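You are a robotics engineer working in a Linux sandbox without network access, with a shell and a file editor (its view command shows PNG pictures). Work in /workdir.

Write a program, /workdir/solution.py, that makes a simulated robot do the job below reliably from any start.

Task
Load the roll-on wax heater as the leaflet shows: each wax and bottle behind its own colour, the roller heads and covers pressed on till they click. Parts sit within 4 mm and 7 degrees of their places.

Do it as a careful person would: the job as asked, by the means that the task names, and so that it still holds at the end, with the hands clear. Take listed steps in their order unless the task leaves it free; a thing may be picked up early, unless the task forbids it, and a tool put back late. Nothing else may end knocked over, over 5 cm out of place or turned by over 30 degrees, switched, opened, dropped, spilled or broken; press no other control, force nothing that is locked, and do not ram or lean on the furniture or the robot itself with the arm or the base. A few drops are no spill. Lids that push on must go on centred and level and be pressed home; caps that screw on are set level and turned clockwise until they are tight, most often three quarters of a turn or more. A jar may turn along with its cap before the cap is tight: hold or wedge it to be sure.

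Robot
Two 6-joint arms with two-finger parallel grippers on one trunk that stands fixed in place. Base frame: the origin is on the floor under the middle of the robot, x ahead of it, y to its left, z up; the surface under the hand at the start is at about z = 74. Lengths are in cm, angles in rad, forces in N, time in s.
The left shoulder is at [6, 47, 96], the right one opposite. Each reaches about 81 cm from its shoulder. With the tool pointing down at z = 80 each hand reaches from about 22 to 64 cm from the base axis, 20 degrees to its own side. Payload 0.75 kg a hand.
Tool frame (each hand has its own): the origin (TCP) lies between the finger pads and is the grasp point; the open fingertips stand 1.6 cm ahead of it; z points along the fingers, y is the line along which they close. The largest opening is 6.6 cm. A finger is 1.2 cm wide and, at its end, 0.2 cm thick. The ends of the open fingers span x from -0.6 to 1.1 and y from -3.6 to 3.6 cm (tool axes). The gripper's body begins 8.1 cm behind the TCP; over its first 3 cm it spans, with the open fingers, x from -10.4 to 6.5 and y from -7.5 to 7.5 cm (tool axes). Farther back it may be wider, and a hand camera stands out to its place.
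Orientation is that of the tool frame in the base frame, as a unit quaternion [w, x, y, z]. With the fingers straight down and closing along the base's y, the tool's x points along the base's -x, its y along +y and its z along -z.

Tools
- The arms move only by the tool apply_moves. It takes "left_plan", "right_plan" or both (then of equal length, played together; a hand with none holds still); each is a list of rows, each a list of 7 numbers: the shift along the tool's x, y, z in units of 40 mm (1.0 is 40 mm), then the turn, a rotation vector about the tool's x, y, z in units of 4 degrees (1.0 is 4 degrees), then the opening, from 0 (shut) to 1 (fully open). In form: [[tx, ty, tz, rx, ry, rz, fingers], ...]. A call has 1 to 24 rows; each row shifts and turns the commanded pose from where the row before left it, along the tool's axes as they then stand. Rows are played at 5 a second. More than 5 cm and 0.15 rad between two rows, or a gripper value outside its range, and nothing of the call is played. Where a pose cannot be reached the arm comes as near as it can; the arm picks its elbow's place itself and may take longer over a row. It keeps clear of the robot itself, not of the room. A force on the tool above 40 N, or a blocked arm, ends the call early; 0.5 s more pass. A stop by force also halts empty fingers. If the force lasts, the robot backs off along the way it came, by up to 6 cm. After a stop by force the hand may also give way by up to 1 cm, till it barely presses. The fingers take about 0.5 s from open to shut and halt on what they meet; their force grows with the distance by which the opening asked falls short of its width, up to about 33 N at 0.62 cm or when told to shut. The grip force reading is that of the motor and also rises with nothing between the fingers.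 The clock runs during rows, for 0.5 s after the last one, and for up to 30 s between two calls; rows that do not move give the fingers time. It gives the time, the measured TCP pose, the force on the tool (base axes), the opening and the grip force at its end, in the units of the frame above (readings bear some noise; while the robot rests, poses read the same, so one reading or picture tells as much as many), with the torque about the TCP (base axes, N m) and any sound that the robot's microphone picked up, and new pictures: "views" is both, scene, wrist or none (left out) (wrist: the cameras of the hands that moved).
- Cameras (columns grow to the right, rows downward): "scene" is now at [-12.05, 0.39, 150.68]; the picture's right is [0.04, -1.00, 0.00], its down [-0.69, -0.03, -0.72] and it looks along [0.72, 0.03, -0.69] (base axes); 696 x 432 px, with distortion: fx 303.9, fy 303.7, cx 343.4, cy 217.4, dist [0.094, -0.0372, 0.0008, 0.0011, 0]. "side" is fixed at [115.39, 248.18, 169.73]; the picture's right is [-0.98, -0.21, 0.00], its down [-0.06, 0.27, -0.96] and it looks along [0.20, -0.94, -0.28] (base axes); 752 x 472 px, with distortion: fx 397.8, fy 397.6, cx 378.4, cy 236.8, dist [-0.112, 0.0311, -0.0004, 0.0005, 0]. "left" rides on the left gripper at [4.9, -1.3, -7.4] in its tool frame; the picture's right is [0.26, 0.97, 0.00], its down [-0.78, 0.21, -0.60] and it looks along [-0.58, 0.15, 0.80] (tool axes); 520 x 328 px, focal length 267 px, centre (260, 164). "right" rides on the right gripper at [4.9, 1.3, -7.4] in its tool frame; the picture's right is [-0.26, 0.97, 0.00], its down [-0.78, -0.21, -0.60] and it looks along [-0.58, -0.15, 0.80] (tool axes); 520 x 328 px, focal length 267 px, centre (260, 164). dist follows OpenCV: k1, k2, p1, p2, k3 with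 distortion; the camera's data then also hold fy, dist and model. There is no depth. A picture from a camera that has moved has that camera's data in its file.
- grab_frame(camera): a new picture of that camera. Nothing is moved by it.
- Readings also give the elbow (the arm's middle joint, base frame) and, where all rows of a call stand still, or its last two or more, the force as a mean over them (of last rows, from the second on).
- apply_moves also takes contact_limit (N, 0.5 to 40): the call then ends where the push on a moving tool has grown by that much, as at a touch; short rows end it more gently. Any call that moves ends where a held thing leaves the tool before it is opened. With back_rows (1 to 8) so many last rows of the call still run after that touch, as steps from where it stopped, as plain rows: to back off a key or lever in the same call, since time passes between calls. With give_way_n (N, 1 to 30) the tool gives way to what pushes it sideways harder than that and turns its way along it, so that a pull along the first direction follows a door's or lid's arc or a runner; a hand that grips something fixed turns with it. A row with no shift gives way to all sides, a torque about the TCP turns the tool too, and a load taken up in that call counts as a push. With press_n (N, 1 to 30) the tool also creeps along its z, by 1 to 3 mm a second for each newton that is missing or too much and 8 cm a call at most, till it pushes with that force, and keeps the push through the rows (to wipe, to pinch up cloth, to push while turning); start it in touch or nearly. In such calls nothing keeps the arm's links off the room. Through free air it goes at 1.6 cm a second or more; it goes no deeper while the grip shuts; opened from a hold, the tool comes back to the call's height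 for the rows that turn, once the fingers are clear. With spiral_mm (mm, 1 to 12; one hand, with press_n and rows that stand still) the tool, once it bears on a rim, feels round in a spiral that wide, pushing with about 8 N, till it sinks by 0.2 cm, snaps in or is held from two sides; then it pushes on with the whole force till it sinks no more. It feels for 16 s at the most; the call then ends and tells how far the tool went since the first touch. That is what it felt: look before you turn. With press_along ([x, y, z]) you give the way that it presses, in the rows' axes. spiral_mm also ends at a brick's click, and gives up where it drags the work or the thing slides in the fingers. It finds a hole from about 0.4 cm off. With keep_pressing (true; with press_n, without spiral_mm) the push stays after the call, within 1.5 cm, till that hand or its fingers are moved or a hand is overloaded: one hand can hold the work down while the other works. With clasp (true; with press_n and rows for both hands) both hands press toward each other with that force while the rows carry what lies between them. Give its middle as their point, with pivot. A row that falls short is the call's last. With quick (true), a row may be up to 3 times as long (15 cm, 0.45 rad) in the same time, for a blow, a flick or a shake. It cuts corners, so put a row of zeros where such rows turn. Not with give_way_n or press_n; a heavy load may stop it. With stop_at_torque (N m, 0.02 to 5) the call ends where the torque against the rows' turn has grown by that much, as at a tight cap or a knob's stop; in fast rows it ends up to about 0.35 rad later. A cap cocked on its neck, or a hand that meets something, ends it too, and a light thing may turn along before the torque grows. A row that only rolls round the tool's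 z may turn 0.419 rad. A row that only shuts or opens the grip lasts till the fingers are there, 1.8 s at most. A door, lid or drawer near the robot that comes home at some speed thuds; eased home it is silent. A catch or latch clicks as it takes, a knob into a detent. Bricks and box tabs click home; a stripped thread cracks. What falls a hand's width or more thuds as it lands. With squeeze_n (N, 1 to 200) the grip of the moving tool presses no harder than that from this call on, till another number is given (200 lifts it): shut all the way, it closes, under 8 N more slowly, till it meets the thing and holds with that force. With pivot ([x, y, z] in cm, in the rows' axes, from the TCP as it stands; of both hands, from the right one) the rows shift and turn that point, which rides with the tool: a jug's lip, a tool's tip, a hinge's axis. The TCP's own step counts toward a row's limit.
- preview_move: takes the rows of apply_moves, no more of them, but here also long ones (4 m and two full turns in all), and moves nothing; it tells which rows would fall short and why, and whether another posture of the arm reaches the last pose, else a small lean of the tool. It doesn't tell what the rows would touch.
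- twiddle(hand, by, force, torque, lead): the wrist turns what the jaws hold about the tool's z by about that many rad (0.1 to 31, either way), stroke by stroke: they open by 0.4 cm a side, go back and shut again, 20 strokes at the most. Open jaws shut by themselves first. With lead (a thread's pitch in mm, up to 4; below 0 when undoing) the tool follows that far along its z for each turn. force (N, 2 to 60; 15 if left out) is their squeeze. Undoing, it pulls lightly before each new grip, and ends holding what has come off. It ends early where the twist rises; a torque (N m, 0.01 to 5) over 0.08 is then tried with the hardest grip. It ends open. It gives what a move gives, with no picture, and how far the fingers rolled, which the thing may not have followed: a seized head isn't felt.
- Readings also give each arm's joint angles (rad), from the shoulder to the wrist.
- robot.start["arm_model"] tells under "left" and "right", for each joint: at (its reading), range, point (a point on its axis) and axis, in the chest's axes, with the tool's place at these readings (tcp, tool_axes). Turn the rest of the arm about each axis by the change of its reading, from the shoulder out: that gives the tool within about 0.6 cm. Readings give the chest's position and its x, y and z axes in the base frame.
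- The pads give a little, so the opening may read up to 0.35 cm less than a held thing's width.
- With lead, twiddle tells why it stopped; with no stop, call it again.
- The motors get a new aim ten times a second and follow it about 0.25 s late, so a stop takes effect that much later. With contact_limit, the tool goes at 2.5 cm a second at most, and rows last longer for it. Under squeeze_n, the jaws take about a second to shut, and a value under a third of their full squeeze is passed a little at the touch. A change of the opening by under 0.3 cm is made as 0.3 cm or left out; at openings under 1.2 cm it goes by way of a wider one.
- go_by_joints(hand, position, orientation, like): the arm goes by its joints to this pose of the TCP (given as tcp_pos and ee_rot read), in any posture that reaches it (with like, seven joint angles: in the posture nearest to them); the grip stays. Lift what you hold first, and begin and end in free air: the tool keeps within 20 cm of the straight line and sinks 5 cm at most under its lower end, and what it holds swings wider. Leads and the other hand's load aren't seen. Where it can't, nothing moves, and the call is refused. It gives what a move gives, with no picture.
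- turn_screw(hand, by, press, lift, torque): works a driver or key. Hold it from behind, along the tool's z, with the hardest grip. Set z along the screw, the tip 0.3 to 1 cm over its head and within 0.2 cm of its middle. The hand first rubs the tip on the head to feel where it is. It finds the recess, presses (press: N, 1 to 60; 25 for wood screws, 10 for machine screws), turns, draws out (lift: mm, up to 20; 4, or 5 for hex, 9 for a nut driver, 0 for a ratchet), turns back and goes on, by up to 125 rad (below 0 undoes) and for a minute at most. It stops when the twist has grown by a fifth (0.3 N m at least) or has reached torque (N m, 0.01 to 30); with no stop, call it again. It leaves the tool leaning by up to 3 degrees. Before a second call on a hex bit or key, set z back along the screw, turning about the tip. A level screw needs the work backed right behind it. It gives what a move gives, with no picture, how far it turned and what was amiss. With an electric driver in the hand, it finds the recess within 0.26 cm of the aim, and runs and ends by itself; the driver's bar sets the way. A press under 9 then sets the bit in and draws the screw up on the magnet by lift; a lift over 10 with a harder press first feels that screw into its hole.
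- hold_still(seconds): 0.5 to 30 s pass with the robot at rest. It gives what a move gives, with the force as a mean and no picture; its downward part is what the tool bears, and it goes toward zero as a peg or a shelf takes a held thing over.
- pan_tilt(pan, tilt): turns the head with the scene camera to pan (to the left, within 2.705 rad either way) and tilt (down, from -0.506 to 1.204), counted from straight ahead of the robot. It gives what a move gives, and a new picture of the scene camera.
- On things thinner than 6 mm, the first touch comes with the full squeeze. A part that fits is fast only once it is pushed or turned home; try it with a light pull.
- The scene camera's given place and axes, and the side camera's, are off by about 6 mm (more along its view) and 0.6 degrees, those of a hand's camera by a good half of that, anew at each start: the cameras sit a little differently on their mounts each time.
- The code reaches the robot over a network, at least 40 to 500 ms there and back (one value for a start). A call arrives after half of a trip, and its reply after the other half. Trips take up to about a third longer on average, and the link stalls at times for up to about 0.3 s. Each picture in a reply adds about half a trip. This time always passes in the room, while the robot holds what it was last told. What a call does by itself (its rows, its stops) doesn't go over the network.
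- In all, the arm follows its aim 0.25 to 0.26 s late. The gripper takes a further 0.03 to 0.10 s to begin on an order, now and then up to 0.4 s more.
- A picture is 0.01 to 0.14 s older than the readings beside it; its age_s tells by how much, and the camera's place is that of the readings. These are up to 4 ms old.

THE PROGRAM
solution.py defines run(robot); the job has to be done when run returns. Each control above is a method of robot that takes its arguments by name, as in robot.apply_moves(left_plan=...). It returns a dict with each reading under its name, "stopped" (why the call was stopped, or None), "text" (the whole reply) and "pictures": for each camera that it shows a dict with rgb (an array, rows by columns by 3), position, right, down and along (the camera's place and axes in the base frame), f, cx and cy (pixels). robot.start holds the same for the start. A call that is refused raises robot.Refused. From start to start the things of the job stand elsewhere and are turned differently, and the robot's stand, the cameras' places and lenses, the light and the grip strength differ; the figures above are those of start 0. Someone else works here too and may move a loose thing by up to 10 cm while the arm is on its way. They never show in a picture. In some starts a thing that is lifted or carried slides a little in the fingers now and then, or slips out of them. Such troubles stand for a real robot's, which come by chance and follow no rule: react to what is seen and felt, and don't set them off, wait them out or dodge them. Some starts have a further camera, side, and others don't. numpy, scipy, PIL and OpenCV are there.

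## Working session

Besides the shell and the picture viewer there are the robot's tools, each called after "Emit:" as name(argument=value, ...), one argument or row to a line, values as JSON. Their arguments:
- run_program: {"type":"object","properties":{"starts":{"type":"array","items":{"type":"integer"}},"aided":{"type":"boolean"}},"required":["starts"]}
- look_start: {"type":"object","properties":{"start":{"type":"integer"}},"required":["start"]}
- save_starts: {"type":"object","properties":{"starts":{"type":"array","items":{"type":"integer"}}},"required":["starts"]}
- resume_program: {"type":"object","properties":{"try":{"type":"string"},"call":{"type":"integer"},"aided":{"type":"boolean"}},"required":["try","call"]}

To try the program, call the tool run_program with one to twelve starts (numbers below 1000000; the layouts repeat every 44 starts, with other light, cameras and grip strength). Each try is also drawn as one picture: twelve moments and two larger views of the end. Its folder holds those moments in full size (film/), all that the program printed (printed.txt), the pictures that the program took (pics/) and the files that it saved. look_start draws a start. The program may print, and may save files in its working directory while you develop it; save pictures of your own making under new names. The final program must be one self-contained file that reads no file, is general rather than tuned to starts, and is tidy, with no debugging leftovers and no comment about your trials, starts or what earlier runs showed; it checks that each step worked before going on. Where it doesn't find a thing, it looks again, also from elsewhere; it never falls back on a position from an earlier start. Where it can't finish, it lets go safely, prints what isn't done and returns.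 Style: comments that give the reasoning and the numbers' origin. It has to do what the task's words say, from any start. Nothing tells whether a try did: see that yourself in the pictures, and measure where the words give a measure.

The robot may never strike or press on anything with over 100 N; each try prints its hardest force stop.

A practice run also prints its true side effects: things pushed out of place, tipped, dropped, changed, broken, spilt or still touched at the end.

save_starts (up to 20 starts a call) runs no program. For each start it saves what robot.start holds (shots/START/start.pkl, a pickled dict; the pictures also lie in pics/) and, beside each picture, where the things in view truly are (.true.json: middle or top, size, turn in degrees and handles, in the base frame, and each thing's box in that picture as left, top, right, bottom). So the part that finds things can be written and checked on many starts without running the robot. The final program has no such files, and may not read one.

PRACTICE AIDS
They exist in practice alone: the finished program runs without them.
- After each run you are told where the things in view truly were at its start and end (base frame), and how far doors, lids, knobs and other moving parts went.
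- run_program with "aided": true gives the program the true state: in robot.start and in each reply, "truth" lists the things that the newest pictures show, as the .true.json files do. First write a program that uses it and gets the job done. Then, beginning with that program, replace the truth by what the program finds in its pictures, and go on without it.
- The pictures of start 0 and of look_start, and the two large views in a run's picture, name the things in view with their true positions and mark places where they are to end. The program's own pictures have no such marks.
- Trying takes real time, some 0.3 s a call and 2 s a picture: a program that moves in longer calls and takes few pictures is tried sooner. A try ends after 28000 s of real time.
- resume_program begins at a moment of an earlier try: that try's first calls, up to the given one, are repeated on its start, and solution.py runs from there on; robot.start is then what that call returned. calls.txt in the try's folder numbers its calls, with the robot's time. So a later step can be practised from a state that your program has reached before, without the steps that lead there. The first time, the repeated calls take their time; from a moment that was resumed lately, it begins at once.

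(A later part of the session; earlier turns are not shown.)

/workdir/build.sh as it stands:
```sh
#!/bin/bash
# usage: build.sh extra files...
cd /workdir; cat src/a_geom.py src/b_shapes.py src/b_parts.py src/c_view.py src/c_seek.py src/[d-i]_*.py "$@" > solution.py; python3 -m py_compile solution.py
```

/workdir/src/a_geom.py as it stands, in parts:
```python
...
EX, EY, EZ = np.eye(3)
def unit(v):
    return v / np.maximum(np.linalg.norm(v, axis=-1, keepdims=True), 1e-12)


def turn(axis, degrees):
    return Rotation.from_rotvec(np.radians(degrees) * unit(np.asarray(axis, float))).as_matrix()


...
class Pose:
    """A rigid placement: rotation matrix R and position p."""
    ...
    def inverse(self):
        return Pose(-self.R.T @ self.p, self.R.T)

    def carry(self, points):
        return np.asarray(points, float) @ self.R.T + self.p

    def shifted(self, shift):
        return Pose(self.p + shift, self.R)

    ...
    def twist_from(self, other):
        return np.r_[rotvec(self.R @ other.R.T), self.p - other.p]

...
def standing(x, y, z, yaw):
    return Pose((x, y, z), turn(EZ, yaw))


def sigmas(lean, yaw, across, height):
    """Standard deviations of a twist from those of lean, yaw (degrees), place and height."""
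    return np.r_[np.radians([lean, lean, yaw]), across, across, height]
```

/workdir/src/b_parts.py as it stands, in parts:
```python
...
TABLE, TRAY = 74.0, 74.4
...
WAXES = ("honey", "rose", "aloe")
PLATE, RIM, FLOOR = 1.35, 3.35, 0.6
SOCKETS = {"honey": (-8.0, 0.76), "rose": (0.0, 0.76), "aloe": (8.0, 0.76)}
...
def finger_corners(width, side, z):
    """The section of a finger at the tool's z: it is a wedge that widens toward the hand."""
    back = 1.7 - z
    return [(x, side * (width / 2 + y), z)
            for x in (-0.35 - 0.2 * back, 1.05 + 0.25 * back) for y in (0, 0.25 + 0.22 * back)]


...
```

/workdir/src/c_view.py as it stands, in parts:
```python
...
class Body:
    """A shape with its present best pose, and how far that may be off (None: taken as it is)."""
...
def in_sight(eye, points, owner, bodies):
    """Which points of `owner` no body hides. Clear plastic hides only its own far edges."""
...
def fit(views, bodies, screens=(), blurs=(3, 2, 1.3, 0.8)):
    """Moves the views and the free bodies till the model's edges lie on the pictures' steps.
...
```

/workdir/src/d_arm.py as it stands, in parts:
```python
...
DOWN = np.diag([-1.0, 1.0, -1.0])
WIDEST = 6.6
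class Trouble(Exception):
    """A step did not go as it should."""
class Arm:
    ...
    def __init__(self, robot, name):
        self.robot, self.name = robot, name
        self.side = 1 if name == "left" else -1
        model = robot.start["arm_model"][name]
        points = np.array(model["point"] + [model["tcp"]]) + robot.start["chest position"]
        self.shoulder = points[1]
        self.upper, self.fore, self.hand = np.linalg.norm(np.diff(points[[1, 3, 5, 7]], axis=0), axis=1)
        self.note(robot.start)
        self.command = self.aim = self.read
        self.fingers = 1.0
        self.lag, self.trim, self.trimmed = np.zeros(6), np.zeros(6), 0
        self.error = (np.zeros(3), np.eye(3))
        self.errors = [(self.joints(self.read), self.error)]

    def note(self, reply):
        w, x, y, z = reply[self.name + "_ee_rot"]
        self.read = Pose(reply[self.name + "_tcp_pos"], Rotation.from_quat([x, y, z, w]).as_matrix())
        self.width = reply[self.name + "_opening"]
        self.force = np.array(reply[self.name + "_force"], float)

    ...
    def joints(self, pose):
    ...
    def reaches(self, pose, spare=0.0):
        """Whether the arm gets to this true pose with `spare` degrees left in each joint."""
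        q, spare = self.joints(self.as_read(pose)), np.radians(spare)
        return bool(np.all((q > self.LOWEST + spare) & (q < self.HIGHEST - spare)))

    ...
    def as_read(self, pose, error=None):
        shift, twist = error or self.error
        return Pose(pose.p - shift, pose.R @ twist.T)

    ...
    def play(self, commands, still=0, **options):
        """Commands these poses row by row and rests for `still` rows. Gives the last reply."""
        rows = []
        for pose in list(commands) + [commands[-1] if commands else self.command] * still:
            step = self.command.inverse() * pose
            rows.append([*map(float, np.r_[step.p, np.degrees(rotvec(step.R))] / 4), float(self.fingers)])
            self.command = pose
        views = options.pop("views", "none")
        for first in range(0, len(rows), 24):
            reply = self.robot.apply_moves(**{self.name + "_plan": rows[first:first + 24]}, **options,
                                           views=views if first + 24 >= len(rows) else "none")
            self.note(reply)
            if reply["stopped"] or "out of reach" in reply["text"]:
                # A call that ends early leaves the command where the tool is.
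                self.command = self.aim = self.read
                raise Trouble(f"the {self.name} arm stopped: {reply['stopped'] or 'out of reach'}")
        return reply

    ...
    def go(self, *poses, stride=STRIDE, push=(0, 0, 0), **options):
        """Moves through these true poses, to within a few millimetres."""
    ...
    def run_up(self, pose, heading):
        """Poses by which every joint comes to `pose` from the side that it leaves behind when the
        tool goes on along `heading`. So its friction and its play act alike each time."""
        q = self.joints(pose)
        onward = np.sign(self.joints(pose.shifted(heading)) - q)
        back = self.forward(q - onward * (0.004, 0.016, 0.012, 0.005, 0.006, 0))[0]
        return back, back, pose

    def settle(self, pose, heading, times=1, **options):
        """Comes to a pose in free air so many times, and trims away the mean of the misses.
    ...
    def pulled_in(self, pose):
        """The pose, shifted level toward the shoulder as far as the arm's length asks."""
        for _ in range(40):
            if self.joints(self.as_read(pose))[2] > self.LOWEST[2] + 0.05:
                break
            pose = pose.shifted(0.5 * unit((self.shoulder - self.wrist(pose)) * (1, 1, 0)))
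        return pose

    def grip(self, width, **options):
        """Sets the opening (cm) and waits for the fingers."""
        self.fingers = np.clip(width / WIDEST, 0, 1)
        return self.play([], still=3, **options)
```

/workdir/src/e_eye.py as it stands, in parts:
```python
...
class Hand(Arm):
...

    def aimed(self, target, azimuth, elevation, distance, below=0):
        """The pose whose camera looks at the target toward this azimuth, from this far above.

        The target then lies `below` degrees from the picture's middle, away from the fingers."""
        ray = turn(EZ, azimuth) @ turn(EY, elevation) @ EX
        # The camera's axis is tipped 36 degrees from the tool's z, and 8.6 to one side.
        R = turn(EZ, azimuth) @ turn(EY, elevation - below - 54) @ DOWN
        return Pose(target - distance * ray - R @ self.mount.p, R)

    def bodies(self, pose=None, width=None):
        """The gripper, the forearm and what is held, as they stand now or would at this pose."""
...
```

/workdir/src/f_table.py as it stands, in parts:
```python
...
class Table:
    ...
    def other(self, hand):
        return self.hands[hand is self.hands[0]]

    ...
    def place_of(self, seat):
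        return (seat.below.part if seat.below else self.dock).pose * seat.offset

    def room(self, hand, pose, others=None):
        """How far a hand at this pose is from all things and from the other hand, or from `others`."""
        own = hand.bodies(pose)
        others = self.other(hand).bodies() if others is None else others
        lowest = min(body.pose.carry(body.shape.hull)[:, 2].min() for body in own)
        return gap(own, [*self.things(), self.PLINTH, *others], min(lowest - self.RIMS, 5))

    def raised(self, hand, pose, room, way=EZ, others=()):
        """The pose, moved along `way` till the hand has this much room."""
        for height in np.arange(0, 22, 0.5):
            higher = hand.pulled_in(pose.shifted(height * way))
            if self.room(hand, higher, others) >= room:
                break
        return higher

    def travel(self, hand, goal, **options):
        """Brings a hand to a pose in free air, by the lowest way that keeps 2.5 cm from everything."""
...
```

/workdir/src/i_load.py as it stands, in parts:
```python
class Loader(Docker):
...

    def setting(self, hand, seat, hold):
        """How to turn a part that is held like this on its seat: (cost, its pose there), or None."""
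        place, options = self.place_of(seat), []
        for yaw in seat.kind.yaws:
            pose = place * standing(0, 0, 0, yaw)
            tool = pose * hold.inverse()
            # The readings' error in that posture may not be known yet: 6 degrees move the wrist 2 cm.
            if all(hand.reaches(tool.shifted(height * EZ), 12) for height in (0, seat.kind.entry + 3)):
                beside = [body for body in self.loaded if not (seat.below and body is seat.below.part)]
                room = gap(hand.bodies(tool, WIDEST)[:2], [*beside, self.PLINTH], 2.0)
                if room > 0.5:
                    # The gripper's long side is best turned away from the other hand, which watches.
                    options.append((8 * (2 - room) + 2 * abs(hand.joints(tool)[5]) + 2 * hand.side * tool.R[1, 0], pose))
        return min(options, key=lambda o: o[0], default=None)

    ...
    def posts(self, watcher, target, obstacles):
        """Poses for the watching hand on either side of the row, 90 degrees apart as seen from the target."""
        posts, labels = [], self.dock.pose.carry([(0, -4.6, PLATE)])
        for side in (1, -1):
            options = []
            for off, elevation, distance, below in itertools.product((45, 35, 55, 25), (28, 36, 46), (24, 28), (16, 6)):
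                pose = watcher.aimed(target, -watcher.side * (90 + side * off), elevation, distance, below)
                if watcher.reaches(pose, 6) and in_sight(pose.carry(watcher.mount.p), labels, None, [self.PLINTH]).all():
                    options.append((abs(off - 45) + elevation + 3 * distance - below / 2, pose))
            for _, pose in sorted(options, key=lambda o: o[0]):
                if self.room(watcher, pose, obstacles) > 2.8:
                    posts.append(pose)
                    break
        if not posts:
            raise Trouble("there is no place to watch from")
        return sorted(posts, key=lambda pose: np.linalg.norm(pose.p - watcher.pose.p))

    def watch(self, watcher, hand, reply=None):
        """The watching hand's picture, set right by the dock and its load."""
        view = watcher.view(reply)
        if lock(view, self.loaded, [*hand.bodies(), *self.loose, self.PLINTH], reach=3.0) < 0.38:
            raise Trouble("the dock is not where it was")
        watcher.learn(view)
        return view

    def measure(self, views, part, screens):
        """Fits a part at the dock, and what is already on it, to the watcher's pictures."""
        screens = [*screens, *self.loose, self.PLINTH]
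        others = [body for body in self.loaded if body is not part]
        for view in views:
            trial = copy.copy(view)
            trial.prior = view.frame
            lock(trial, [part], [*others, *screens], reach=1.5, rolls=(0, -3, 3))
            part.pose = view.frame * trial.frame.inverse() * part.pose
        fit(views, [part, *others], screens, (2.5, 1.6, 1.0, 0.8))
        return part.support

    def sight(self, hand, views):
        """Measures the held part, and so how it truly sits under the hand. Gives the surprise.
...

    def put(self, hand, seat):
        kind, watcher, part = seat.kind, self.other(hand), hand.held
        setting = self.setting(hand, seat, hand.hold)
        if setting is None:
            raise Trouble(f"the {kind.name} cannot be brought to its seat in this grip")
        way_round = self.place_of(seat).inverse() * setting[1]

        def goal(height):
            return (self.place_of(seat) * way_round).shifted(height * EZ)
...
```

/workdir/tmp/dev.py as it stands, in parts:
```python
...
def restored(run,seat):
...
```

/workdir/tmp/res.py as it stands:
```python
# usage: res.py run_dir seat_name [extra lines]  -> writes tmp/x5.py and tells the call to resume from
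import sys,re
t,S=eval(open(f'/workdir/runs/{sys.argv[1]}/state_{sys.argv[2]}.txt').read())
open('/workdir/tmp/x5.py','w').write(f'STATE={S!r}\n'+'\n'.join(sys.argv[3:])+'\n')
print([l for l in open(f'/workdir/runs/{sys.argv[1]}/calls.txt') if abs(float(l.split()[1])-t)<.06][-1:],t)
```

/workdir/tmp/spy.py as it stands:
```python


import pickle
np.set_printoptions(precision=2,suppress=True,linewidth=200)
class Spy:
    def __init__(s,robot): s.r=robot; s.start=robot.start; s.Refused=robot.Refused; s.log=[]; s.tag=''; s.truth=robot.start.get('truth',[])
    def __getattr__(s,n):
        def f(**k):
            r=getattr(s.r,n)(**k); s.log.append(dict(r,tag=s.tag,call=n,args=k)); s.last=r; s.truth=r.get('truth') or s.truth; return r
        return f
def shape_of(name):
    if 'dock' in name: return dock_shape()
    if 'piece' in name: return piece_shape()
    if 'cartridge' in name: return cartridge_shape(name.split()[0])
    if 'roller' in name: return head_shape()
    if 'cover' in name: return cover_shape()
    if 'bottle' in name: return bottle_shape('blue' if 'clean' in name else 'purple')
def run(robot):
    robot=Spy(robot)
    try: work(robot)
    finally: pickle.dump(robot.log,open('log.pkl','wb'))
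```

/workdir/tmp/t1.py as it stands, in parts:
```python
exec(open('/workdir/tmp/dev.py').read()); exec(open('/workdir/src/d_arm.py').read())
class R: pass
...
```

```bash
cd /workdir && python3 - <<'E'
import cv2,numpy as np,pickle
R='runs/012_start0/'
a=cv2.imread(R+'m0011.jpg'); b=np.hstack([cv2.imread(R+'m0015.jpg'),cv2.imread(R+'m0095.jpg')])
cv2.imwrite('tmp/a.png',np.vstack([a,b]))
L=pickle.load(open(R+'log.pkl','rb'))
for i,r in enumerate(L):
    if i>=93 and r.get('truth') and (i<110 or 126<i<136):
        print(i+1,[(t['name'][:6],t['centre'],t['tilt']) for t in r['truth'] if t['centre'][0]<35 and ('roller' in t['name'] or ('aloe' if i<120 else 'rose') in t['name'])])
print(L[104]['text'])
print([t for t in L[105]['truth'] if 'roller' in t['name']][0])
E
```

```text
94 [('aloe w', [28.2, -8.7, 81.9], 2), ('roller', [28.3, -8.6, 89.1], 1)]
95 [('aloe w', [28.2, -8.7, 81.9], 2), ('roller', [28.3, -8.6, 89.1], 1)]
96 [('aloe w', [28.2, -8.7, 81.9], 2), ('roller', [28.3, -8.6, 88.4], 2)]
97 [('aloe w', [28.2, -8.7, 81.9], 2), ('roller', [28.3, -8.6, 88.4], 2)]
98 [('aloe w', [28.2, -8.7, 81.9], 1), ('roller', [28.3, -8.6, 88.4], 2)]
99 [('aloe w', [28.2, -8.7, 81.6], 1), ('roller', [28.3, -8.7, 88.0], 1)]
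100 [('aloe w', [28.2, -8.7, 81.5], 1), ('roller', [28.3, -8.7, 88.0], 1)]
101 [('aloe w', [28.2, -8.8, 81.4], 1), ('roller', [28.2, -8.8, 87.8], 1)]
102 [('aloe w', [28.2, -8.8, 81.4], 1), ('roller', [28.2, -8.8, 87.8], 1)]
103 [('aloe w', [28.2, -8.8, 81.2], 1), ('roller', [28.2, -8.8, 87.5], 1)]
104 [('aloe w', [28.2, -8.8, 81.2], 1), ('roller', [28.2, -8.8, 87.5], 1)]
105 [('aloe w', [28.2, -8.8, 81.2], 1), ('roller', [28.2, -8.8, 87.1], 0)]
106 [('aloe w', [28.2, -8.8, 81.2], 1), ('roller', [28.2, -8.8, 87.1], 0)]
107 [('aloe w', [28.1, -8.9, 81.2], 0), ('roller', [28.2, -8.9, 87.1], 0)]
108 [('aloe w', [28.1, -8.9, 81.2], 0), ('roller', [28.1, -9.0, 87.1], 1)]
109 [('aloe w', [28.1, -8.9, 81.2], 0), ('roller', [28.1, -9.0, 87.1], 1)]
110 [('aloe w', [28.1, -8.9, 81.2], 0), ('roller', [28.1, -9.0, 87.1], 1)]
128 [('rose w', [28.4, -0.7, 83.8], 2), ('roller', [28.2, -8.9, 87.1], 0), ('roller', [28.5, -0.6, 90.1], 3)]
129 [('rose w', [28.4, -0.8, 83.5], 2), ('roller', [28.2, -8.9, 87.1], 0), ('roller', [28.5, -0.7, 89.5], 2)]
130 [('rose w', [28.4, -0.8, 83.5], 2), ('roller', [28.2, -8.9, 87.1], 0), ('roller', [28.5, -0.7, 89.5], 1)]
131 [('rose w', [28.2, -0.9, 81.2], 0), ('roller', [28.2, -8.9, 87.1], 0), ('roller', [28.2, -0.8, 87.1], 1)]
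132 [('rose w', [28.2, -0.9, 81.2], 0), ('roller', [28.2, -8.9, 87.1], 0), ('roller', [28.2, -0.8, 87.1], 1)]
133 [('rose w', [28.2, -0.8, 81.2], 1), ('roller', [28.2, -8.9, 87.1], 0), ('roller', [28.3, -0.8, 87.1], 1)]
134 [('rose w', [28.2, -0.8, 81.2], 0), ('roller', [28.2, -8.9, 87.1], 0), ('roller', [28.3, -0.8, 87.1], 1)]
135 [('rose w', [28.3, -0.8, 81.2], 0), ('roller', [28.2, -8.9, 87.1], 0), ('roller', [28.3, -0.8, 87.1], 1)]
136 [('rose w', [28.3, -0.8, 81.2], 0), ('roller', [28.2, -8.9, 87.1], 0), ('roller', [28.3, -0.7, 87.1], 0)]
time: 554.1
left_tcp_pos: [38.43, 2.81, 99.28]
left_ee_rot: [0.174, 0.842, 0.412, -0.303]
left_force: [-1.7, 1.8, 0.6]
left_ft_torque: [0.02, -0.04, 0.04]
left_opening: 6.59
left_gripper_force: 0.0
left_joint angles: [0.698, 0.609, 0.0, 1.056, 0.717, 1.431, -1.621]
left_elbow: [22.89, 32.79, 117.21]
right_tcp_pos: [28.33, -8.97, 87.53]
right_ee_rot: [0.024, 0.718, -0.696, -0.011]
right_force: [-1.8, -0.5, 16.1]
right_ft_torque: [0.21, -0.03, 0.04]
right_opening: 2.32
right_gripper_force: 34.2
right_joint angles: [1.025, 0.435, 0.0, 1.593, 0.035, 1.159, -0.592]
right_elbow: [15.4, -31.6, 120.7]
right joints allow a turn about the tool's z of: [3.665, -2.443]
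chest position: [-0.01, 0.01, 95.99]
chest axes: [[1.0, 0.0, 0.0001], [0.0, 1.0, -0.0001], [-0.0001, 0.0001, 1.0]]
head pan, tilt: [-0.002, 0.902]
heard: snap
{'name': 'roller head', 'centre': [28.2, -8.8, 87.1], 'size': [5.0, 2.4, 2.8], 'yaw': -90.0, 'tilt': 0, 'foot_top_z': [85.7, 88.5]}
```

View /workdir/runs/012_start0/m0011.jpg

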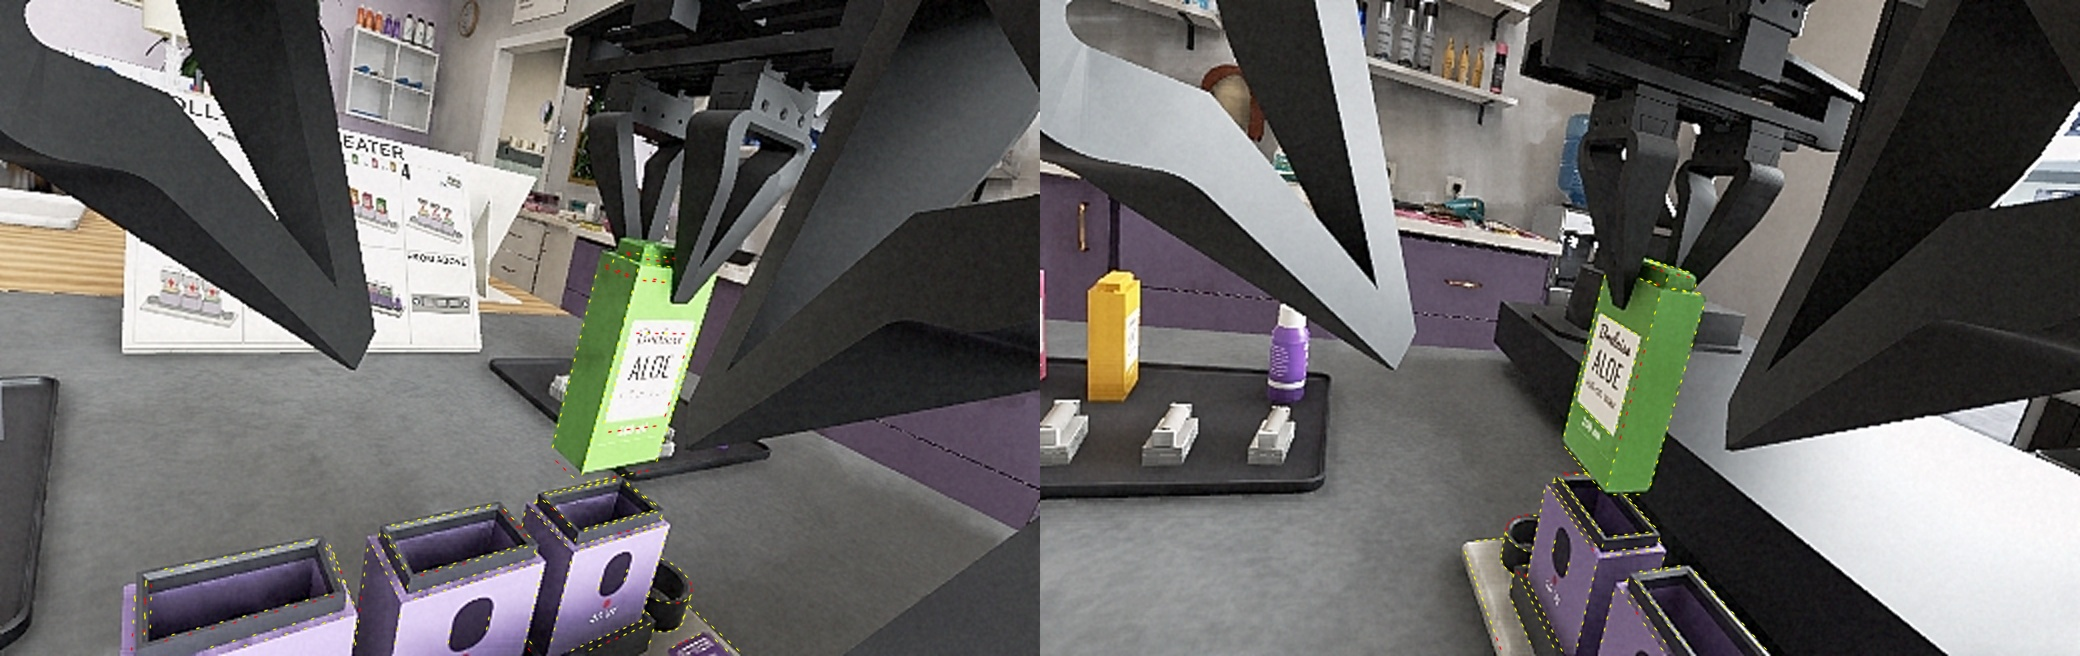

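```bash
cd /workdir && cp -r src src_bak_1610 && python3 - <<'E'
import re
p='src/e_eye.py'; s=open(p).read()
s=s.replace('''    def aimed(self, target, azimuth, elevation, distance, below=0):
        """The pose whose camera looks at the target toward this azimuth, from this far above.

        The target then lies `below` degrees from the picture's middle, away from the fingers."""
        ray = turn(EZ, azimuth) @ turn(EY, elevation) @ EX
        # The camera's axis is tipped 36 degrees from the tool's z, and 8.6 to one side.
        R = turn(EZ, azimuth) @ turn(EY, elevation - below - 54) @ DOWN
''','''    def aimed(self, target, azimuth, elevation, distance, below=0):
        """The pose whose camera looks at the target toward this azimuth, from this far above.

        The target then lies `below` degrees from the picture's middle, away from the fingers."""
        ray = turn(EZ, azimuth) @ turn(EY, elevation) @ EX
        # The camera's axis is tipped 36 degrees from the tool's z. It sits to one side: a nearly
        # level ray passes midway between the fingers if it is turned by 9 degrees.
        aside = 9 * self.side * (elevation < 50)
        R = turn(EZ, azimuth - aside) @ turn(EY, elevation - below - 54) @ DOWN
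''')
open(p,'w').write(s)

p='src/d_arm.py'; s=open(p).read()
s=s.replace('''        self.fingers = 1.0
''','''        self.fingers, self.clicked = 1.0, False
''')
s=s.replace('''            self.note(reply)
            if reply["stopped"]''','''            self.note(reply)
            self.clicked |= any(word in str(reply.get("heard")) for word in ("snap", "click"))
            if reply["stopped"]''')
open(p,'w').write(s)

p='src/b_parts.py'; s=open(p).read()
s=s.replace("1.35, 3.35, 0.6","1.35, 3.35, 0.55")
open(p,'w').write(s)

p='src/i_load.py'; s=open(p).read()
s=s.replace('''    def setting(self, hand, seat, hold):
        """How to turn a part that is held like this on its seat: (cost, its pose there), or None."""''','''    def setting(self, hand, seat, hold, spare=12):
        """How to turn a part that is held like this on its seat: (cost, its pose there), or None.

        The readings' error in that posture may not be known yet, hence the `spare` degrees."""''')
s=s.replace('''            # The readings' error in that posture may not be known yet: 6 degrees move the wrist 2 cm.
            if all(hand.reaches(tool.shifted(height * EZ), 12) for''','''            if all(hand.reaches(tool.shifted(height * EZ), spare) for''')
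s=s.replace('''            for off, elevation, distance, below in itertools.product((45, 35, 55, 25), (28, 36, 46), (24, 28), (16, 6)):
                pose = watcher.aimed(target, -watcher.side * (90 + side * off), elevation, distance, below)
''','''            for off, elevation, distance, below in itertools.product((45, 35, 55, 25), (28, 36, 46), (24, 28), (16, 8)):
                # The dock sets the picture right, so it is to lie in the half that the fingers leave free.
                over = np.degrees((target[2] - TABLE - RIM - 1) / distance) * np.cos(np.radians(elevation))
                pose = watcher.aimed(target, -watcher.side * (90 + side * off), elevation, distance, below - 0.8 * over)
''')
s=s.replace('''        fit(views, [part, *others], screens, (2.5, 1.6, 1.0, 0.8))''','''        fit(views, [part, *others], screens, (3.5, 2.5, 1.6, 1.0, 0.8))''')
a=s.index('    def put(self, hand, seat):')
s=s[:a]+'''    def press(self, hand, tool, clicks, limit):
        """Pushes down toward a pose of the tool till the part is home, or the force reads `limit`.

        Some 6 N of that reading are the joints' own friction, and the arm gives 1 cm to 10 N."""
        height, push = hand.pose.p[2] - tool.p[2], 0
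        for _ in range(25):
            aim, left = 0, limit + 3 - hand.force[2]
            if height > 0.9:
                aim, push = max(height - np.clip(left / 10, 0.4, 1.5), 0), max(hand.force[2] - 6, 0)
            else:
                push += min(left, 5)
            hand.go(tool.shifted(aim * EZ), push=-push * EZ, stride=0.5)
            before, height = height, hand.pose.p[2] - tool.p[2]
            home = hand.clicked if clicks else height < 0.3 and before - height < 0.1
            # Going deeper than the seat allows, the fingers are sliding on the part or past it.
            if home or height < -0.5 or hand.force[2] > limit and before - height < 0.2:
                break
        hand.go(tool.shifted(height * EZ), push=-2 * EZ)
        return home

    def put(self, hand, seat):
        """Brings the held part into its seat, led by what the other hand's camera shows."""
        kind, watcher, part = seat.kind, self.other(hand), hand.held
        setting = self.setting(hand, seat, hand.hold, spare=2)
        if setting is None:
            raise Trouble(f"the {kind.name} cannot be brought to its seat in this grip")
        way_round = self.place_of(seat).inverse() * setting[1]

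        def goal(height=0):
            return (self.place_of(seat) * way_round).shifted(height * EZ)

        def tool(height=0):
            return goal(height) * hand.hold.inverse()

        def both_sides():
            return self.both_sides(watcher, hand, posts, target)

        first = self.raised(hand, tool(kind.entry + 1), 2.0)
        target = goal(kind.entry + 1).p
        posts = self.posts(watcher, target, hand.bodies(tool(), WIDEST) + hand.bodies(first))
        self.travel(watcher, posts[0])
        self.travel(hand, first)
        self.sight(hand, both_sides())
        hand.go(hand.pulled_in(tool(part.pose.p[2] - goal().p[2])), tool(kind.entry + 1.2), stride=1.5)
        hover, doubtful, hand.clicked = kind.entry + 0.5, False, False
        for attempt in range(8):
            hand.settle(tool(hover), -EZ, 1 if hand.trimmed else 2)
            surprise = self.sight(hand, both_sides() if doubtful else [self.watch(watcher, hand)])
            doubtful = np.linalg.norm(surprise[3:]) > 0.25 or np.linalg.norm(surprise[:3]) > np.radians(1.5)
            if doubtful:
                continue
            # A part that meets a rim instead of the opening stays behind by the 7 mm of this try.
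            hand.go(*hand.run_up(tool(hover), -EZ), tool(kind.entry - 0.7), stride=0.5)
            seated = tool()
            if kind.clicks:
                if self.press(hand, seated, True, 28):
                    break
                # If it stands in line, the grip was too weak; the fingertips will press it home.
                self.sight(hand, both_sides())
                miss = part.pose.twist_from(goal())
                if np.linalg.norm(miss[3:5]) < 0.2 and miss[5] < kind.entry and part.pose.lean < 4:
                    break
            elif hand.pose.p[2] - seated.p[2] < kind.entry - 0.3:
                self.press(hand, seated, False, 28)
                break
            hand.go(tool(hover), stride=0.5)
            doubtful = True
        else:
            raise Trouble(f"the {kind.name} does not go in")
        part.pose = hand.pose * hand.hold
        hand.grip(WIDEST)
        hand.held, seat.part = None, part
        for attempt in range(3):
            hand.go(self.raised(hand, hand.pose, 2.5), stride=1.5)
            part.prior, part.spread = part.pose, sigmas(1.5, 2, 0.3, 0.4)
            seen = self.measure(both_sides(), part, hand.bodies()) > 0.4
            miss = part.pose.twist_from(goal())
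            # Three quarters of the task's 4 mm and 7 degrees leave room for the error of measuring.
            if not seen or np.linalg.norm(miss[3:5]) > 0.3 or np.linalg.norm(miss[:3]) > np.radians(5.2):
                break
            if miss[5] < 0.25 and (hand.clicked or not kind.clicks):
                part.pose = part.prior = standing(*part.pose.p[:2], goal().p[2], part.pose.yaw)
                part.spread = sigmas(0.2, 0.7, 0.04, 0.03)
                seat.done = True
                return
            if attempt < 2:
                self.poke(hand, kind, seated, miss[5])
                part.pose = part.pose.shifted(-miss[5] * EZ)
        raise Trouble(f"the {seat.name} does not sit as it should")

    def poke(self, hand, kind, seated, height):
        """Presses on the top of a part that is `height` short of the place where `seated` held it.

        Fingertips 6 mm apart stand firmly on a flat top, and astride the crest of a roller."""
        corner = min((seated.R @ c for c in finger_corners(0, 1, 1.7)), key=lambda c: c[2])
        tool = seated.shifted((-corner[0], -corner[1], kind.shape.size[2] - kind.tips))
        hand.grip(0.6, squeeze_n=200)
        hand.settle(tool.shifted((height + 0.8) * EZ), -EZ)
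        self.press(hand, tool, kind.clicks, 33)
'''
open(p,'w').write(s)
E
python3 tmp/res.py 011_start0 aloe_cartridge 'NSEATS=14'; ./build.sh tmp/spy.py tmp/dbg.py tmp/x5.py
```

```text
['110 320.7 s apply_moves\n'] 320.7
```

Emit:
resume_program(
  try="011_start0",
  call=110,
  aided=true,
)

```text
start 0: the program ran to its end; ended at 372 s after 26 calls; force stops 0; side effects: none; picture: runs/013_start0/film.png
truly, at the start (base frame, cm): wax heater dock middle [50.2, -6.1, 75.7], turned 23.0 degrees; wax hand piece middle [48.4, 31.3, 78.7], turned -90.0 degrees; honey wax cartridge middle [58.0, -44.2, 79.7], turned -87.0 degrees; wax hand piece middle [55.3, 31.8, 78.7], turned -87.0 degrees; rose wax cartridge middle [64.9, -44.4, 79.7], turned -91.0 degrees; wax hand piece middle [62.2, 32.2, 78.7], turned -84.0 degrees; aloe wax cartridge middle [51.1, -43.9, 79.7], turned -95.0 degrees; wax cleanser bottle middle [41.5, 31.2, 79.2], turned -96.0 degrees; wax oil bottle middle [44.2, -43.9, 79.2], turned -82.0 degrees; roller head middle [44.6, -32.9, 75.8], turned -97.0 degrees; heater cover middle [42.2, 20.2, 77.4], turned -82.0 degrees; roller head middle [51.5, -33.2, 75.8], turned -91.0 degrees; heater cover middle [49.1, 20.7, 77.4], turned -87.0 degrees; roller head middle [58.4, -33.5, 75.8], turned -85.0 degrees; heater cover middle [56.0, 21.1, 77.4], turned -92.0 degrees; heater tray middle [52.1, 26.4, 74.6], turned -86.0 degrees
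truly, at the end (base frame, cm): wax heater dock middle [27.4, -0.8, 75.7], turned -90.0 degrees; wax hand piece middle [28.2, 7.2, 79.6], turned -90.0 degrees; honey wax cartridge middle [58.0, -44.2, 79.7], turned -87.0 degrees; wax hand piece middle [28.2, -0.7, 79.6], turned 90.0 degrees; rose wax cartridge middle [64.9, -44.4, 79.7], turned -91.0 degrees; wax hand piece middle [28.3, -8.7, 79.6], turned -90.0 degrees; aloe wax cartridge middle [28.3, -8.7, 81.2], turned -90.0 degrees; wax cleanser bottle middle [41.5, 31.2, 79.2], turned -96.0 degrees; wax oil bottle middle [44.2, -43.9, 79.2], turned -82.0 degrees; roller head middle [44.6, -32.9, 75.8], turned -97.0 degrees; heater cover middle [42.2, 20.2, 77.4], turned -82.0 degrees; roller head middle [51.5, -33.2, 75.8], turned -91.0 degrees; heater cover middle [49.1, 20.7, 77.4], turned -87.0 degrees; roller head middle [58.4, -33.5, 75.8], turned -85.0 degrees; heater cover middle [56.0, 21.1, 77.4], turned -92.0 degrees; wax tray middle [54.7, -38.5, 74.6], turned -92.0 degrees
KeyError('time')
```

```bash
cd /workdir && cut -c1-170 runs/013_start0/debug.txt | grep -v confirm
```

```text
#0 SEAT aloe cartridge t 320.7 cpu 0
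  plan [51.29 -43.68 74.38] ('right', 0, 0, 0)
      #6 r miss r[0.19 0.96 0.49] p[-0.33 0.13 -0.65] F [0.10 0.40 -3.40] w 2.35 
      #8 r miss r[-0.11 0.24 -0.01] p[-0.33 -0.19 -0.04] F [0.30 1.30 -0.20] w 2.35 
   #9 v1 mid [8.03 0.68 17.36] foot [7.97 0.64 12.06] yaw -0.9 lean 0.8 sup 0.70/91 true mid [8.00 1.10 17.50] yaw -1 tilt 1 | chg r[0.76 0.16 -0.96] p[0.30 0.23 0.26]
      #10 r miss r[-0.14 -0.17 0.20] p[-0.08 -0.25 -0.10] F [0.00 -0.30 -0.50] w 2.35 
      #11 r miss r[-0.06 -0.25 0.45] p[-0.07 -0.25 -0.22] F [1.30 -0.60 -0.20] w 2.35 
      #12 r miss r[0.01 -0.01 0.04] p[-0.10 -0.12 -0.00] F [0.20 0.00 0.40] w 2.35 
   #13 v1 mid [8.09 0.72 15.71] foot [8.06 0.77 10.41] yaw -0.5 lean 0.6 sup 0.75/90 true mid [8.00 1.00 15.70] yaw 0 tilt 2 | chg r[0.13 -0.35 -0.46] p[0.19 0.07 0.07]
      #14 r miss r[-0.15 0.19 0.12] p[-0.05 0.11 0.21] F [0.00 0.30 7.10] w 2.34 
      #15 r miss r[0.51 -0.28 -0.04] p[0.02 0.19 0.72] F [-1.00 -1.20 12.00] w 2.32 
      #16 r miss r[0.34 -0.28 -0.20] p[-0.01 0.14 0.19] F [0.80 2.40 11.00] w 2.32 
      #17 r miss r[0.34 -0.28 -0.20] p[0.00 0.10 0.29] F [0.70 1.70 11.00] w 2.32 
      #18 r miss r[0.26 -0.21 -0.53] p[0.04 0.09 0.42] F [0.70 0.70 12.90] w 2.32 
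      #19 r miss r[0.01 -0.13 -0.36] p[0.13 0.06 0.25] F [-0.30 -1.10 12.60] w 2.32 
      #20 r miss r[-0.06 -0.21 -0.28] p[0.09 0.03 0.23] F [0.20 1.00 12.20] w 2.32 
      #21 r miss r[-0.23 -0.05 -0.20] p[0.09 -0.04 0.01] F [2.00 2.20 16.10] w 2.32 
      #22 r miss r[-0.23 -0.05 -0.03] p[0.10 -0.05 -0.00] F [0.60 1.90 23.30] w 2.32 
      #23 r miss r[-0.23 -0.05 -0.03] p[0.08 -0.05 0.00] F [2.10 0.40 8.50] w 2.32 
      #24 r miss r[-0.23 -0.05 -0.03] p[0.08 -0.04 0.01] F [-0.20 0.70 0.00] w 6.59 
   #26 v1 mid [7.97 0.78 7.20] foot [8.05 0.78 1.90] yaw 0.0 lean 0.8 sup 0.82/30 true mid [7.90 0.90 7.20] yaw 0 tilt 1 | chg r[-0.67 0.09 0.15] p[-0.01 0.04 0.01]
Traceback (most recent call last):
  File "solution.py", line 1708, in work
    say(f'#{len(robot.log)} SEAT',seat.name,'t',robot.last['time'],'cpu %.0f'%time.process_time())
                                                ~~~~~~~~~~^^^^^^^^
KeyError: 'time'
```

```bash
cd /workdir && sed -i "s/s.last=r; s.truth/s.last=r if 'time' in r else s.last; s.truth/; s/s.tag=''; s.truth=/s.tag=''; s.last=robot.start; s.truth=/" tmp/spy.py && cat tmp/spy.py | head -n 10 && cat > tmp/t21.py <<'E'
exec(open('/workdir/tmp/dev.py').read())
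W,log=restored('011_start0','aloe_cartridge')
for seat in W.seats[3:6]:
    hand=W.hands[1]; watcher=W.hands[0]; kind=seat.kind
    hand.held=Body(kind.shape,Pose()); hand.hold=kind.grip(0,0).inverse()
    st=W.setting(hand,seat,hand.hold,2); goal=st[1]; tool=lambda h:goal.shifted(h*EZ)*hand.hold.inverse()
    first=W.raised(hand,tool(kind.entry+1),2.0); target=goal.shifted((kind.entry+1)*EZ).p
    obst=hand.bodies(tool(0),WIDEST)+hand.bodies(first); labels=W.dock.pose.carry([(0,-4.6,PLATE)])
    print(seat.name,target)
    for side in (1,-1):
        for off,el,d,below in itertools.product((45,35,55,25),(28,36),(24,28),(16,8)):
            over=np.degrees((target[2]-TABLE-RIM-1)/d)*np.cos(np.radians(el))
            pose=watcher.aimed(target,-watcher.side*(90+side*off),el,d,below-.8*over)
            if off in (45,25) and below==16: print('  ',side,off,el,d,'%.0f'%(below-.8*over),watcher.reaches(pose,6),np.round(np.degrees(watcher.joints(watcher.as_read(pose)))),in_sight(pose.carry(watcher.mount.p),labels,None,[W.PLINTH]),'%.1f'%W.room(watcher,pose,obst))
E
python3 tmp/t21.py
```

```text
import pickle
np.set_printoptions(precision=2,suppress=True,linewidth=200)
class Spy:
    def __init__(s,robot): s.r=robot; s.start=robot.start; s.Refused=robot.Refused; s.log=[]; s.tag=''; s.last=robot.start; s.truth=robot.start.get('truth',[])
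    def __getattr__(s,n):
        def f(**k):
            r=getattr(s.r,n)(**k); s.log.append(dict(r,tag=s.tag,call=n,args=k)); s.last=r if 'time' in r else s.last; s.truth=r.get('truth') or s.truth; return r
        return f
aloe cartridge [29.02 -8.58 84.85]
   1 45 28 24 5 False [-45.  65.  25. -32.  97.  99.] [ True] 0.6
   1 45 28 28 7 False [-41.  67.  19. -34. 103.  99.] [ True] 3.4
   1 45 36 24 6 False [-49.  65.  19. -26.  99.  94.] [ True] 0.0
   1 45 36 28 7 False [-45.  68.  10. -28. 107.  93.] [ True] 1.1
   1 25 28 24 5 True [-46.  44.  64. -35.  70.  92.] [ True] 0.0
   1 25 28 28 7 True [-42.  41.  66. -36.  74.  95.] [ True] 1.2
   1 25 36 24 6 True [-50.  45.  57. -26.  74.  82.] [ True] 0.0
   1 25 36 28 7 True [-46.  41.  59. -28.  78.  85.] [ True] 0.0
   -1 45 28 24 5 True [-78.  25.  95.  22.  30. -39.] [ True] 0.6
   -1 45 28 28 7 True [-81.  18. 101.  27.  31. -45.] [ True] 3.9
   -1 45 36 24 6 True [-76.  27.  85.  11.  43. -27.] [ True] 0.0
   -1 45 36 28 7 True [-78.  20.  90.  13.  44. -30.] [ True] 1.8
   -1 25 28 24 5 True [-66.  22.  99. -14.  27.  20.] [ True] 0.0
   -1 25 28 28 7 True [-66.  14. 106. -14.  26.  21.] [ True] 0.6
   -1 25 36 24 6 True [-66.  25.  88.  -8.  41.  14.] [ True] 0.0
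   -1 25 36 28 7 True [-66.  17.  95.  -8.  42.  14.] [ True] 0.0Traceback (most recent call last):
  File "/workdir/tmp/t21.py", line 6, in <module>
    st=W.setting(hand,seat,hand.hold,2); goal=st[1]; tool=lambda h:goal.shifted(h*EZ)*hand.hold.inverse()
                                              ~~^^^
TypeError: 'NoneType' object is not subscriptable
```

```bash
cd /workdir && python3 - <<'E'
p='src/i_load.py'; s=open(p).read()
a=s.index("            for off, elevation, distance, below in itertools.product((45"); b=s.index("            for _, pose in sorted(options, key=lambda o: o[0]):\n                if self.room(watcher")
s=s[:a]+'''            for off, elevation, distance, below in itertools.product(
                    (45, 35, 55, 25), (14, 20, 28, 36, 46), (24, 28, 32), (16, 8, 22)):
                # The dock sets the picture right, so it is to lie in the half that the fingers leave free.
                over = np.degrees((target[2] - TABLE - RIM - 1) / distance) * np.cos(np.radians(elevation))
                pose = watcher.aimed(target, -watcher.side * (90 + side * off), elevation, distance, below - over)
                if watcher.reaches(pose, 6) and in_sight(pose.carry(watcher.mount.p), labels, None, [self.PLINTH]).all():
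                    options.append((abs(off - 45) + abs(elevation - 26) + 3 * distance + 1.5 * abs(below - 16), pose))
'''+s[b:]
open(p,'w').write(s)
E
cat > tmp/t21.py <<'E'
exec(open('/workdir/tmp/dev.py').read())
W,log=restored('011_start0','aloe_cartridge')
for s in W.seats: s.part=None
for seat in W.seats:
    left='piece' in seat.name or 'cover' in seat.name or 'blue' in seat.name
    hand=W.hands[0 if left else 1]; watcher=W.other(hand); kind=seat.kind; watcher.held=None
    out=''
    for yaw,tilt in ((0,0),(0,18),(0,-18)):
        hand.held=Body(kind.shape,Pose()); hand.hold=kind.grip(yaw,tilt).inverse()
        st=W.setting(hand,seat,hand.hold,2)
        if not st: out+=' | none'; continue
        goal=st[1]; tool=lambda h:goal.shifted(h*EZ)*hand.hold.inverse()
        first=W.raised(hand,tool(kind.entry+1),2.0); target=goal.shifted((kind.entry+1)*EZ).p
        t0=time.time()
        try: P=W.posts(watcher,target,hand.bodies(tool(0),WIDEST)+hand.bodies(first))
        except Trouble: P=[]
        out+=' |'
        for p in P:
            c=p*watcher.mount; r=target-c.p; v=c.inverse().carry(target)
            out+=' az%4.0f el%3.0f d%3.0f b%3.0f'%(np.degrees(np.arctan2(r[1],r[0])),-np.degrees(np.arcsin(unit(r)[2])),np.linalg.norm(r),-np.degrees(np.arctan2(v[1],v[2])))
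        out+=' %.1fs'%(time.time()-t0)
    print('%-18s'%seat.name,out)
    seat.part=Body(kind.shape,W.place_of(seat)); hand.held=None
E
python3 tmp/t21.py
```

```text
honey hand piece    | az  35 el 28 d 24 b 21 az 135 el 28 d 24 b 15 0.1s | az  35 el 36 d 24 b 15 az 135 el 28 d 24 b 15 0.1s | az  35 el 28 d 24 b 21 az 135 el 20 d 24 b 15 0.1s
rose hand piece     | az  35 el 28 d 24 b 21 az 135 el 20 d 24 b 15 0.1s | az  35 el 28 d 24 b 21 az 135 el 28 d 24 b 15 0.1s | az  35 el 28 d 24 b 21 az 135 el 28 d 24 b 15 0.1s
aloe hand piece     | none | az  35 el 28 d 24 b 21 az 135 el 28 d 24 b 15 0.1s | az  35 el 28 d 24 b 21 az 135 el 28 d 24 b 15 0.1s
aloe cartridge      | az-125 el 14 d 24 b -0 az -45 el 28 d 28 b  3 0.1s | az -45 el 28 d 24 b  7 az-125 el 28 d 24 b  1 0.1s | az-125 el 20 d 28 b  2 az -45 el 28 d 32 b  5 0.3s
honey cartridge     | none | az-135 el 20 d 24 b  0 az -45 el 28 d 28 b  3 0.1s | az-135 el 20 d 24 b  0 az -45 el 28 d 28 b  3 0.1s
rose cartridge      | az-135 el 14 d 24 b -0 az -45 el 28 d 28 b  3 0.1s | az-135 el 20 d 24 b  0 az -45 el 28 d 28 b  3 0.1s | az-135 el 20 d 24 b  0 az -45 el 28 d 28 b  3 0.1s
aloe roller head    | az -45 el 28 d 28 b -1 az-125 el 28 d 28 b -1 0.1s | az -45 el 28 d 24 b -4 az-125 el 28 d 24 b -4 0.1s | az -45 el 20 d 28 b -2 az-125 el 20 d 28 b -2 0.2s
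rose roller head    | az -45 el 28 d 28 b -1 az-135 el 28 d 28 b -1 0.1s | az -45 el 20 d 28 b -2 az-135 el 20 d 28 b -2 0.2s | az-135 el 14 d 24 b -6 az -45 el 28 d 28 b -1 0.1s
honey roller head   | none | az -45 el 28 d 24 b -4 az-135 el 28 d 24 b -4 0.1s | az-135 el 14 d 24 b -6 az -45 el 28 d 28 b -1 0.1s
honey cover         | az  45 el 28 d 28 b  4 az 135 el 20 d 24 b  1 0.1s | az  45 el 28 d 28 b 10 az 135 el 14 d 24 b  0 0.2s | az  45 el 28 d 28 b  4 az 135 el 20 d 24 b  1 0.1s
rose cover          | az  45 el 28 d 28 b  4 az 135 el 20 d 24 b  1 0.1s | az  45 el 28 d 24 b  2 az 135 el 28 d 24 b  2 0.1s | az  45 el 28 d 28 b  4 az 135 el 20 d 24 b  1 0.1s
aloe cover          | none | az  45 el 28 d 24 b  2 az 135 el 28 d 24 b  2 0.1s | az  45 el 28 d 28 b  4 az 135 el 20 d 24 b  1 0.1s
blue bottle         | none | az  35 el 28 d 24 b 21 az 125 el 28 d 28 b 15 0.2s | az  35 el 28 d 24 b 21 az 125 el 28 d 28 b 15 0.2s
purple bottle       | none | az -35 el 28 d 24 b 20 az-125 el 28 d 28 b 15 0.1s | az -35 el 28 d 24 b 20 az-125 el 28 d 28 b 15 0.1s
```

```bash
cd /workdir && python3 tmp/res.py 011_start0 aloe_cartridge 'NSEATS=14'; ./build.sh tmp/spy.py tmp/dbg.py tmp/x5.py
```

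```text
['110 320.7 s apply_moves\n'] 320.7
```

Emit:
resume_program(
  try="011_start0",
  call=110,
  aided=true,
)

```text
start 0: the program ran to its end; ended at 571 s after 113 calls; force stops 1, the hardest at 47 N; side effects: wax head0 is still touched; picture: runs/014_start0/film.png
truly, at the start (base frame, cm): wax heater dock middle [50.2, -6.1, 75.7], turned 23.0 degrees; wax hand piece middle [48.4, 31.3, 78.7], turned -90.0 degrees; honey wax cartridge middle [58.0, -44.2, 79.7], turned -87.0 degrees; wax hand piece middle [55.3, 31.8, 78.7], turned -87.0 degrees; rose wax cartridge middle [64.9, -44.4, 79.7], turned -91.0 degrees; wax hand piece middle [62.2, 32.2, 78.7], turned -84.0 degrees; aloe wax cartridge middle [51.1, -43.9, 79.7], turned -95.0 degrees; wax cleanser bottle middle [41.5, 31.2, 79.2], turned -96.0 degrees; wax oil bottle middle [44.2, -43.9, 79.2], turned -82.0 degrees; roller head middle [44.6, -32.9, 75.8], turned -97.0 degrees; heater cover middle [42.2, 20.2, 77.4], turned -82.0 degrees; roller head middle [51.5, -33.2, 75.8], turned -91.0 degrees; heater cover middle [49.1, 20.7, 77.4], turned -87.0 degrees; roller head middle [58.4, -33.5, 75.8], turned -85.0 degrees; heater cover middle [56.0, 21.1, 77.4], turned -92.0 degrees; heater tray middle [52.1, 26.4, 74.6], turned -86.0 degrees
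truly, at the end (base frame, cm): wax heater dock middle [27.4, -0.8, 75.7], turned -90.0 degrees; wax hand piece middle [28.3, 7.3, 79.6], turned -90.0 degrees; honey wax cartridge middle [28.3, 7.2, 81.2], turned 90.0 degrees; wax hand piece middle [28.2, -0.8, 79.6], turned 90.0 degrees; rose wax cartridge middle [28.2, -0.8, 81.2], turned -90.0 degrees; wax hand piece middle [28.3, -8.7, 79.6], turned -90.0 degrees; aloe wax cartridge middle [28.3, -8.7, 81.2], turned -90.0 degrees; wax cleanser bottle middle [41.5, 31.2, 79.2], turned -96.0 degrees; wax oil bottle middle [44.2, -43.9, 79.2], turned -82.0 degrees; roller head middle [44.7, -32.9, 75.9], turned -97.0 degrees; heater cover middle [42.2, 20.2, 77.4], turned -82.0 degrees; roller head middle [51.5, -33.2, 75.8], turned -91.0 degrees; heater cover middle [49.1, 20.7, 77.4], turned -87.0 degrees; roller head middle [58.4, -33.5, 75.8], turned -85.0 degrees; heater cover middle [56.0, 21.1, 77.4], turned -92.0 degrees; wax tray middle [54.7, -38.5, 74.6], turned -92.0 degrees
Trouble('the right arm stopped: stopped in row 6 (right hand): the force on the tool passed its limit at 47 N (the readings are from after the stop); the commanded pose is now the measured one')
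```

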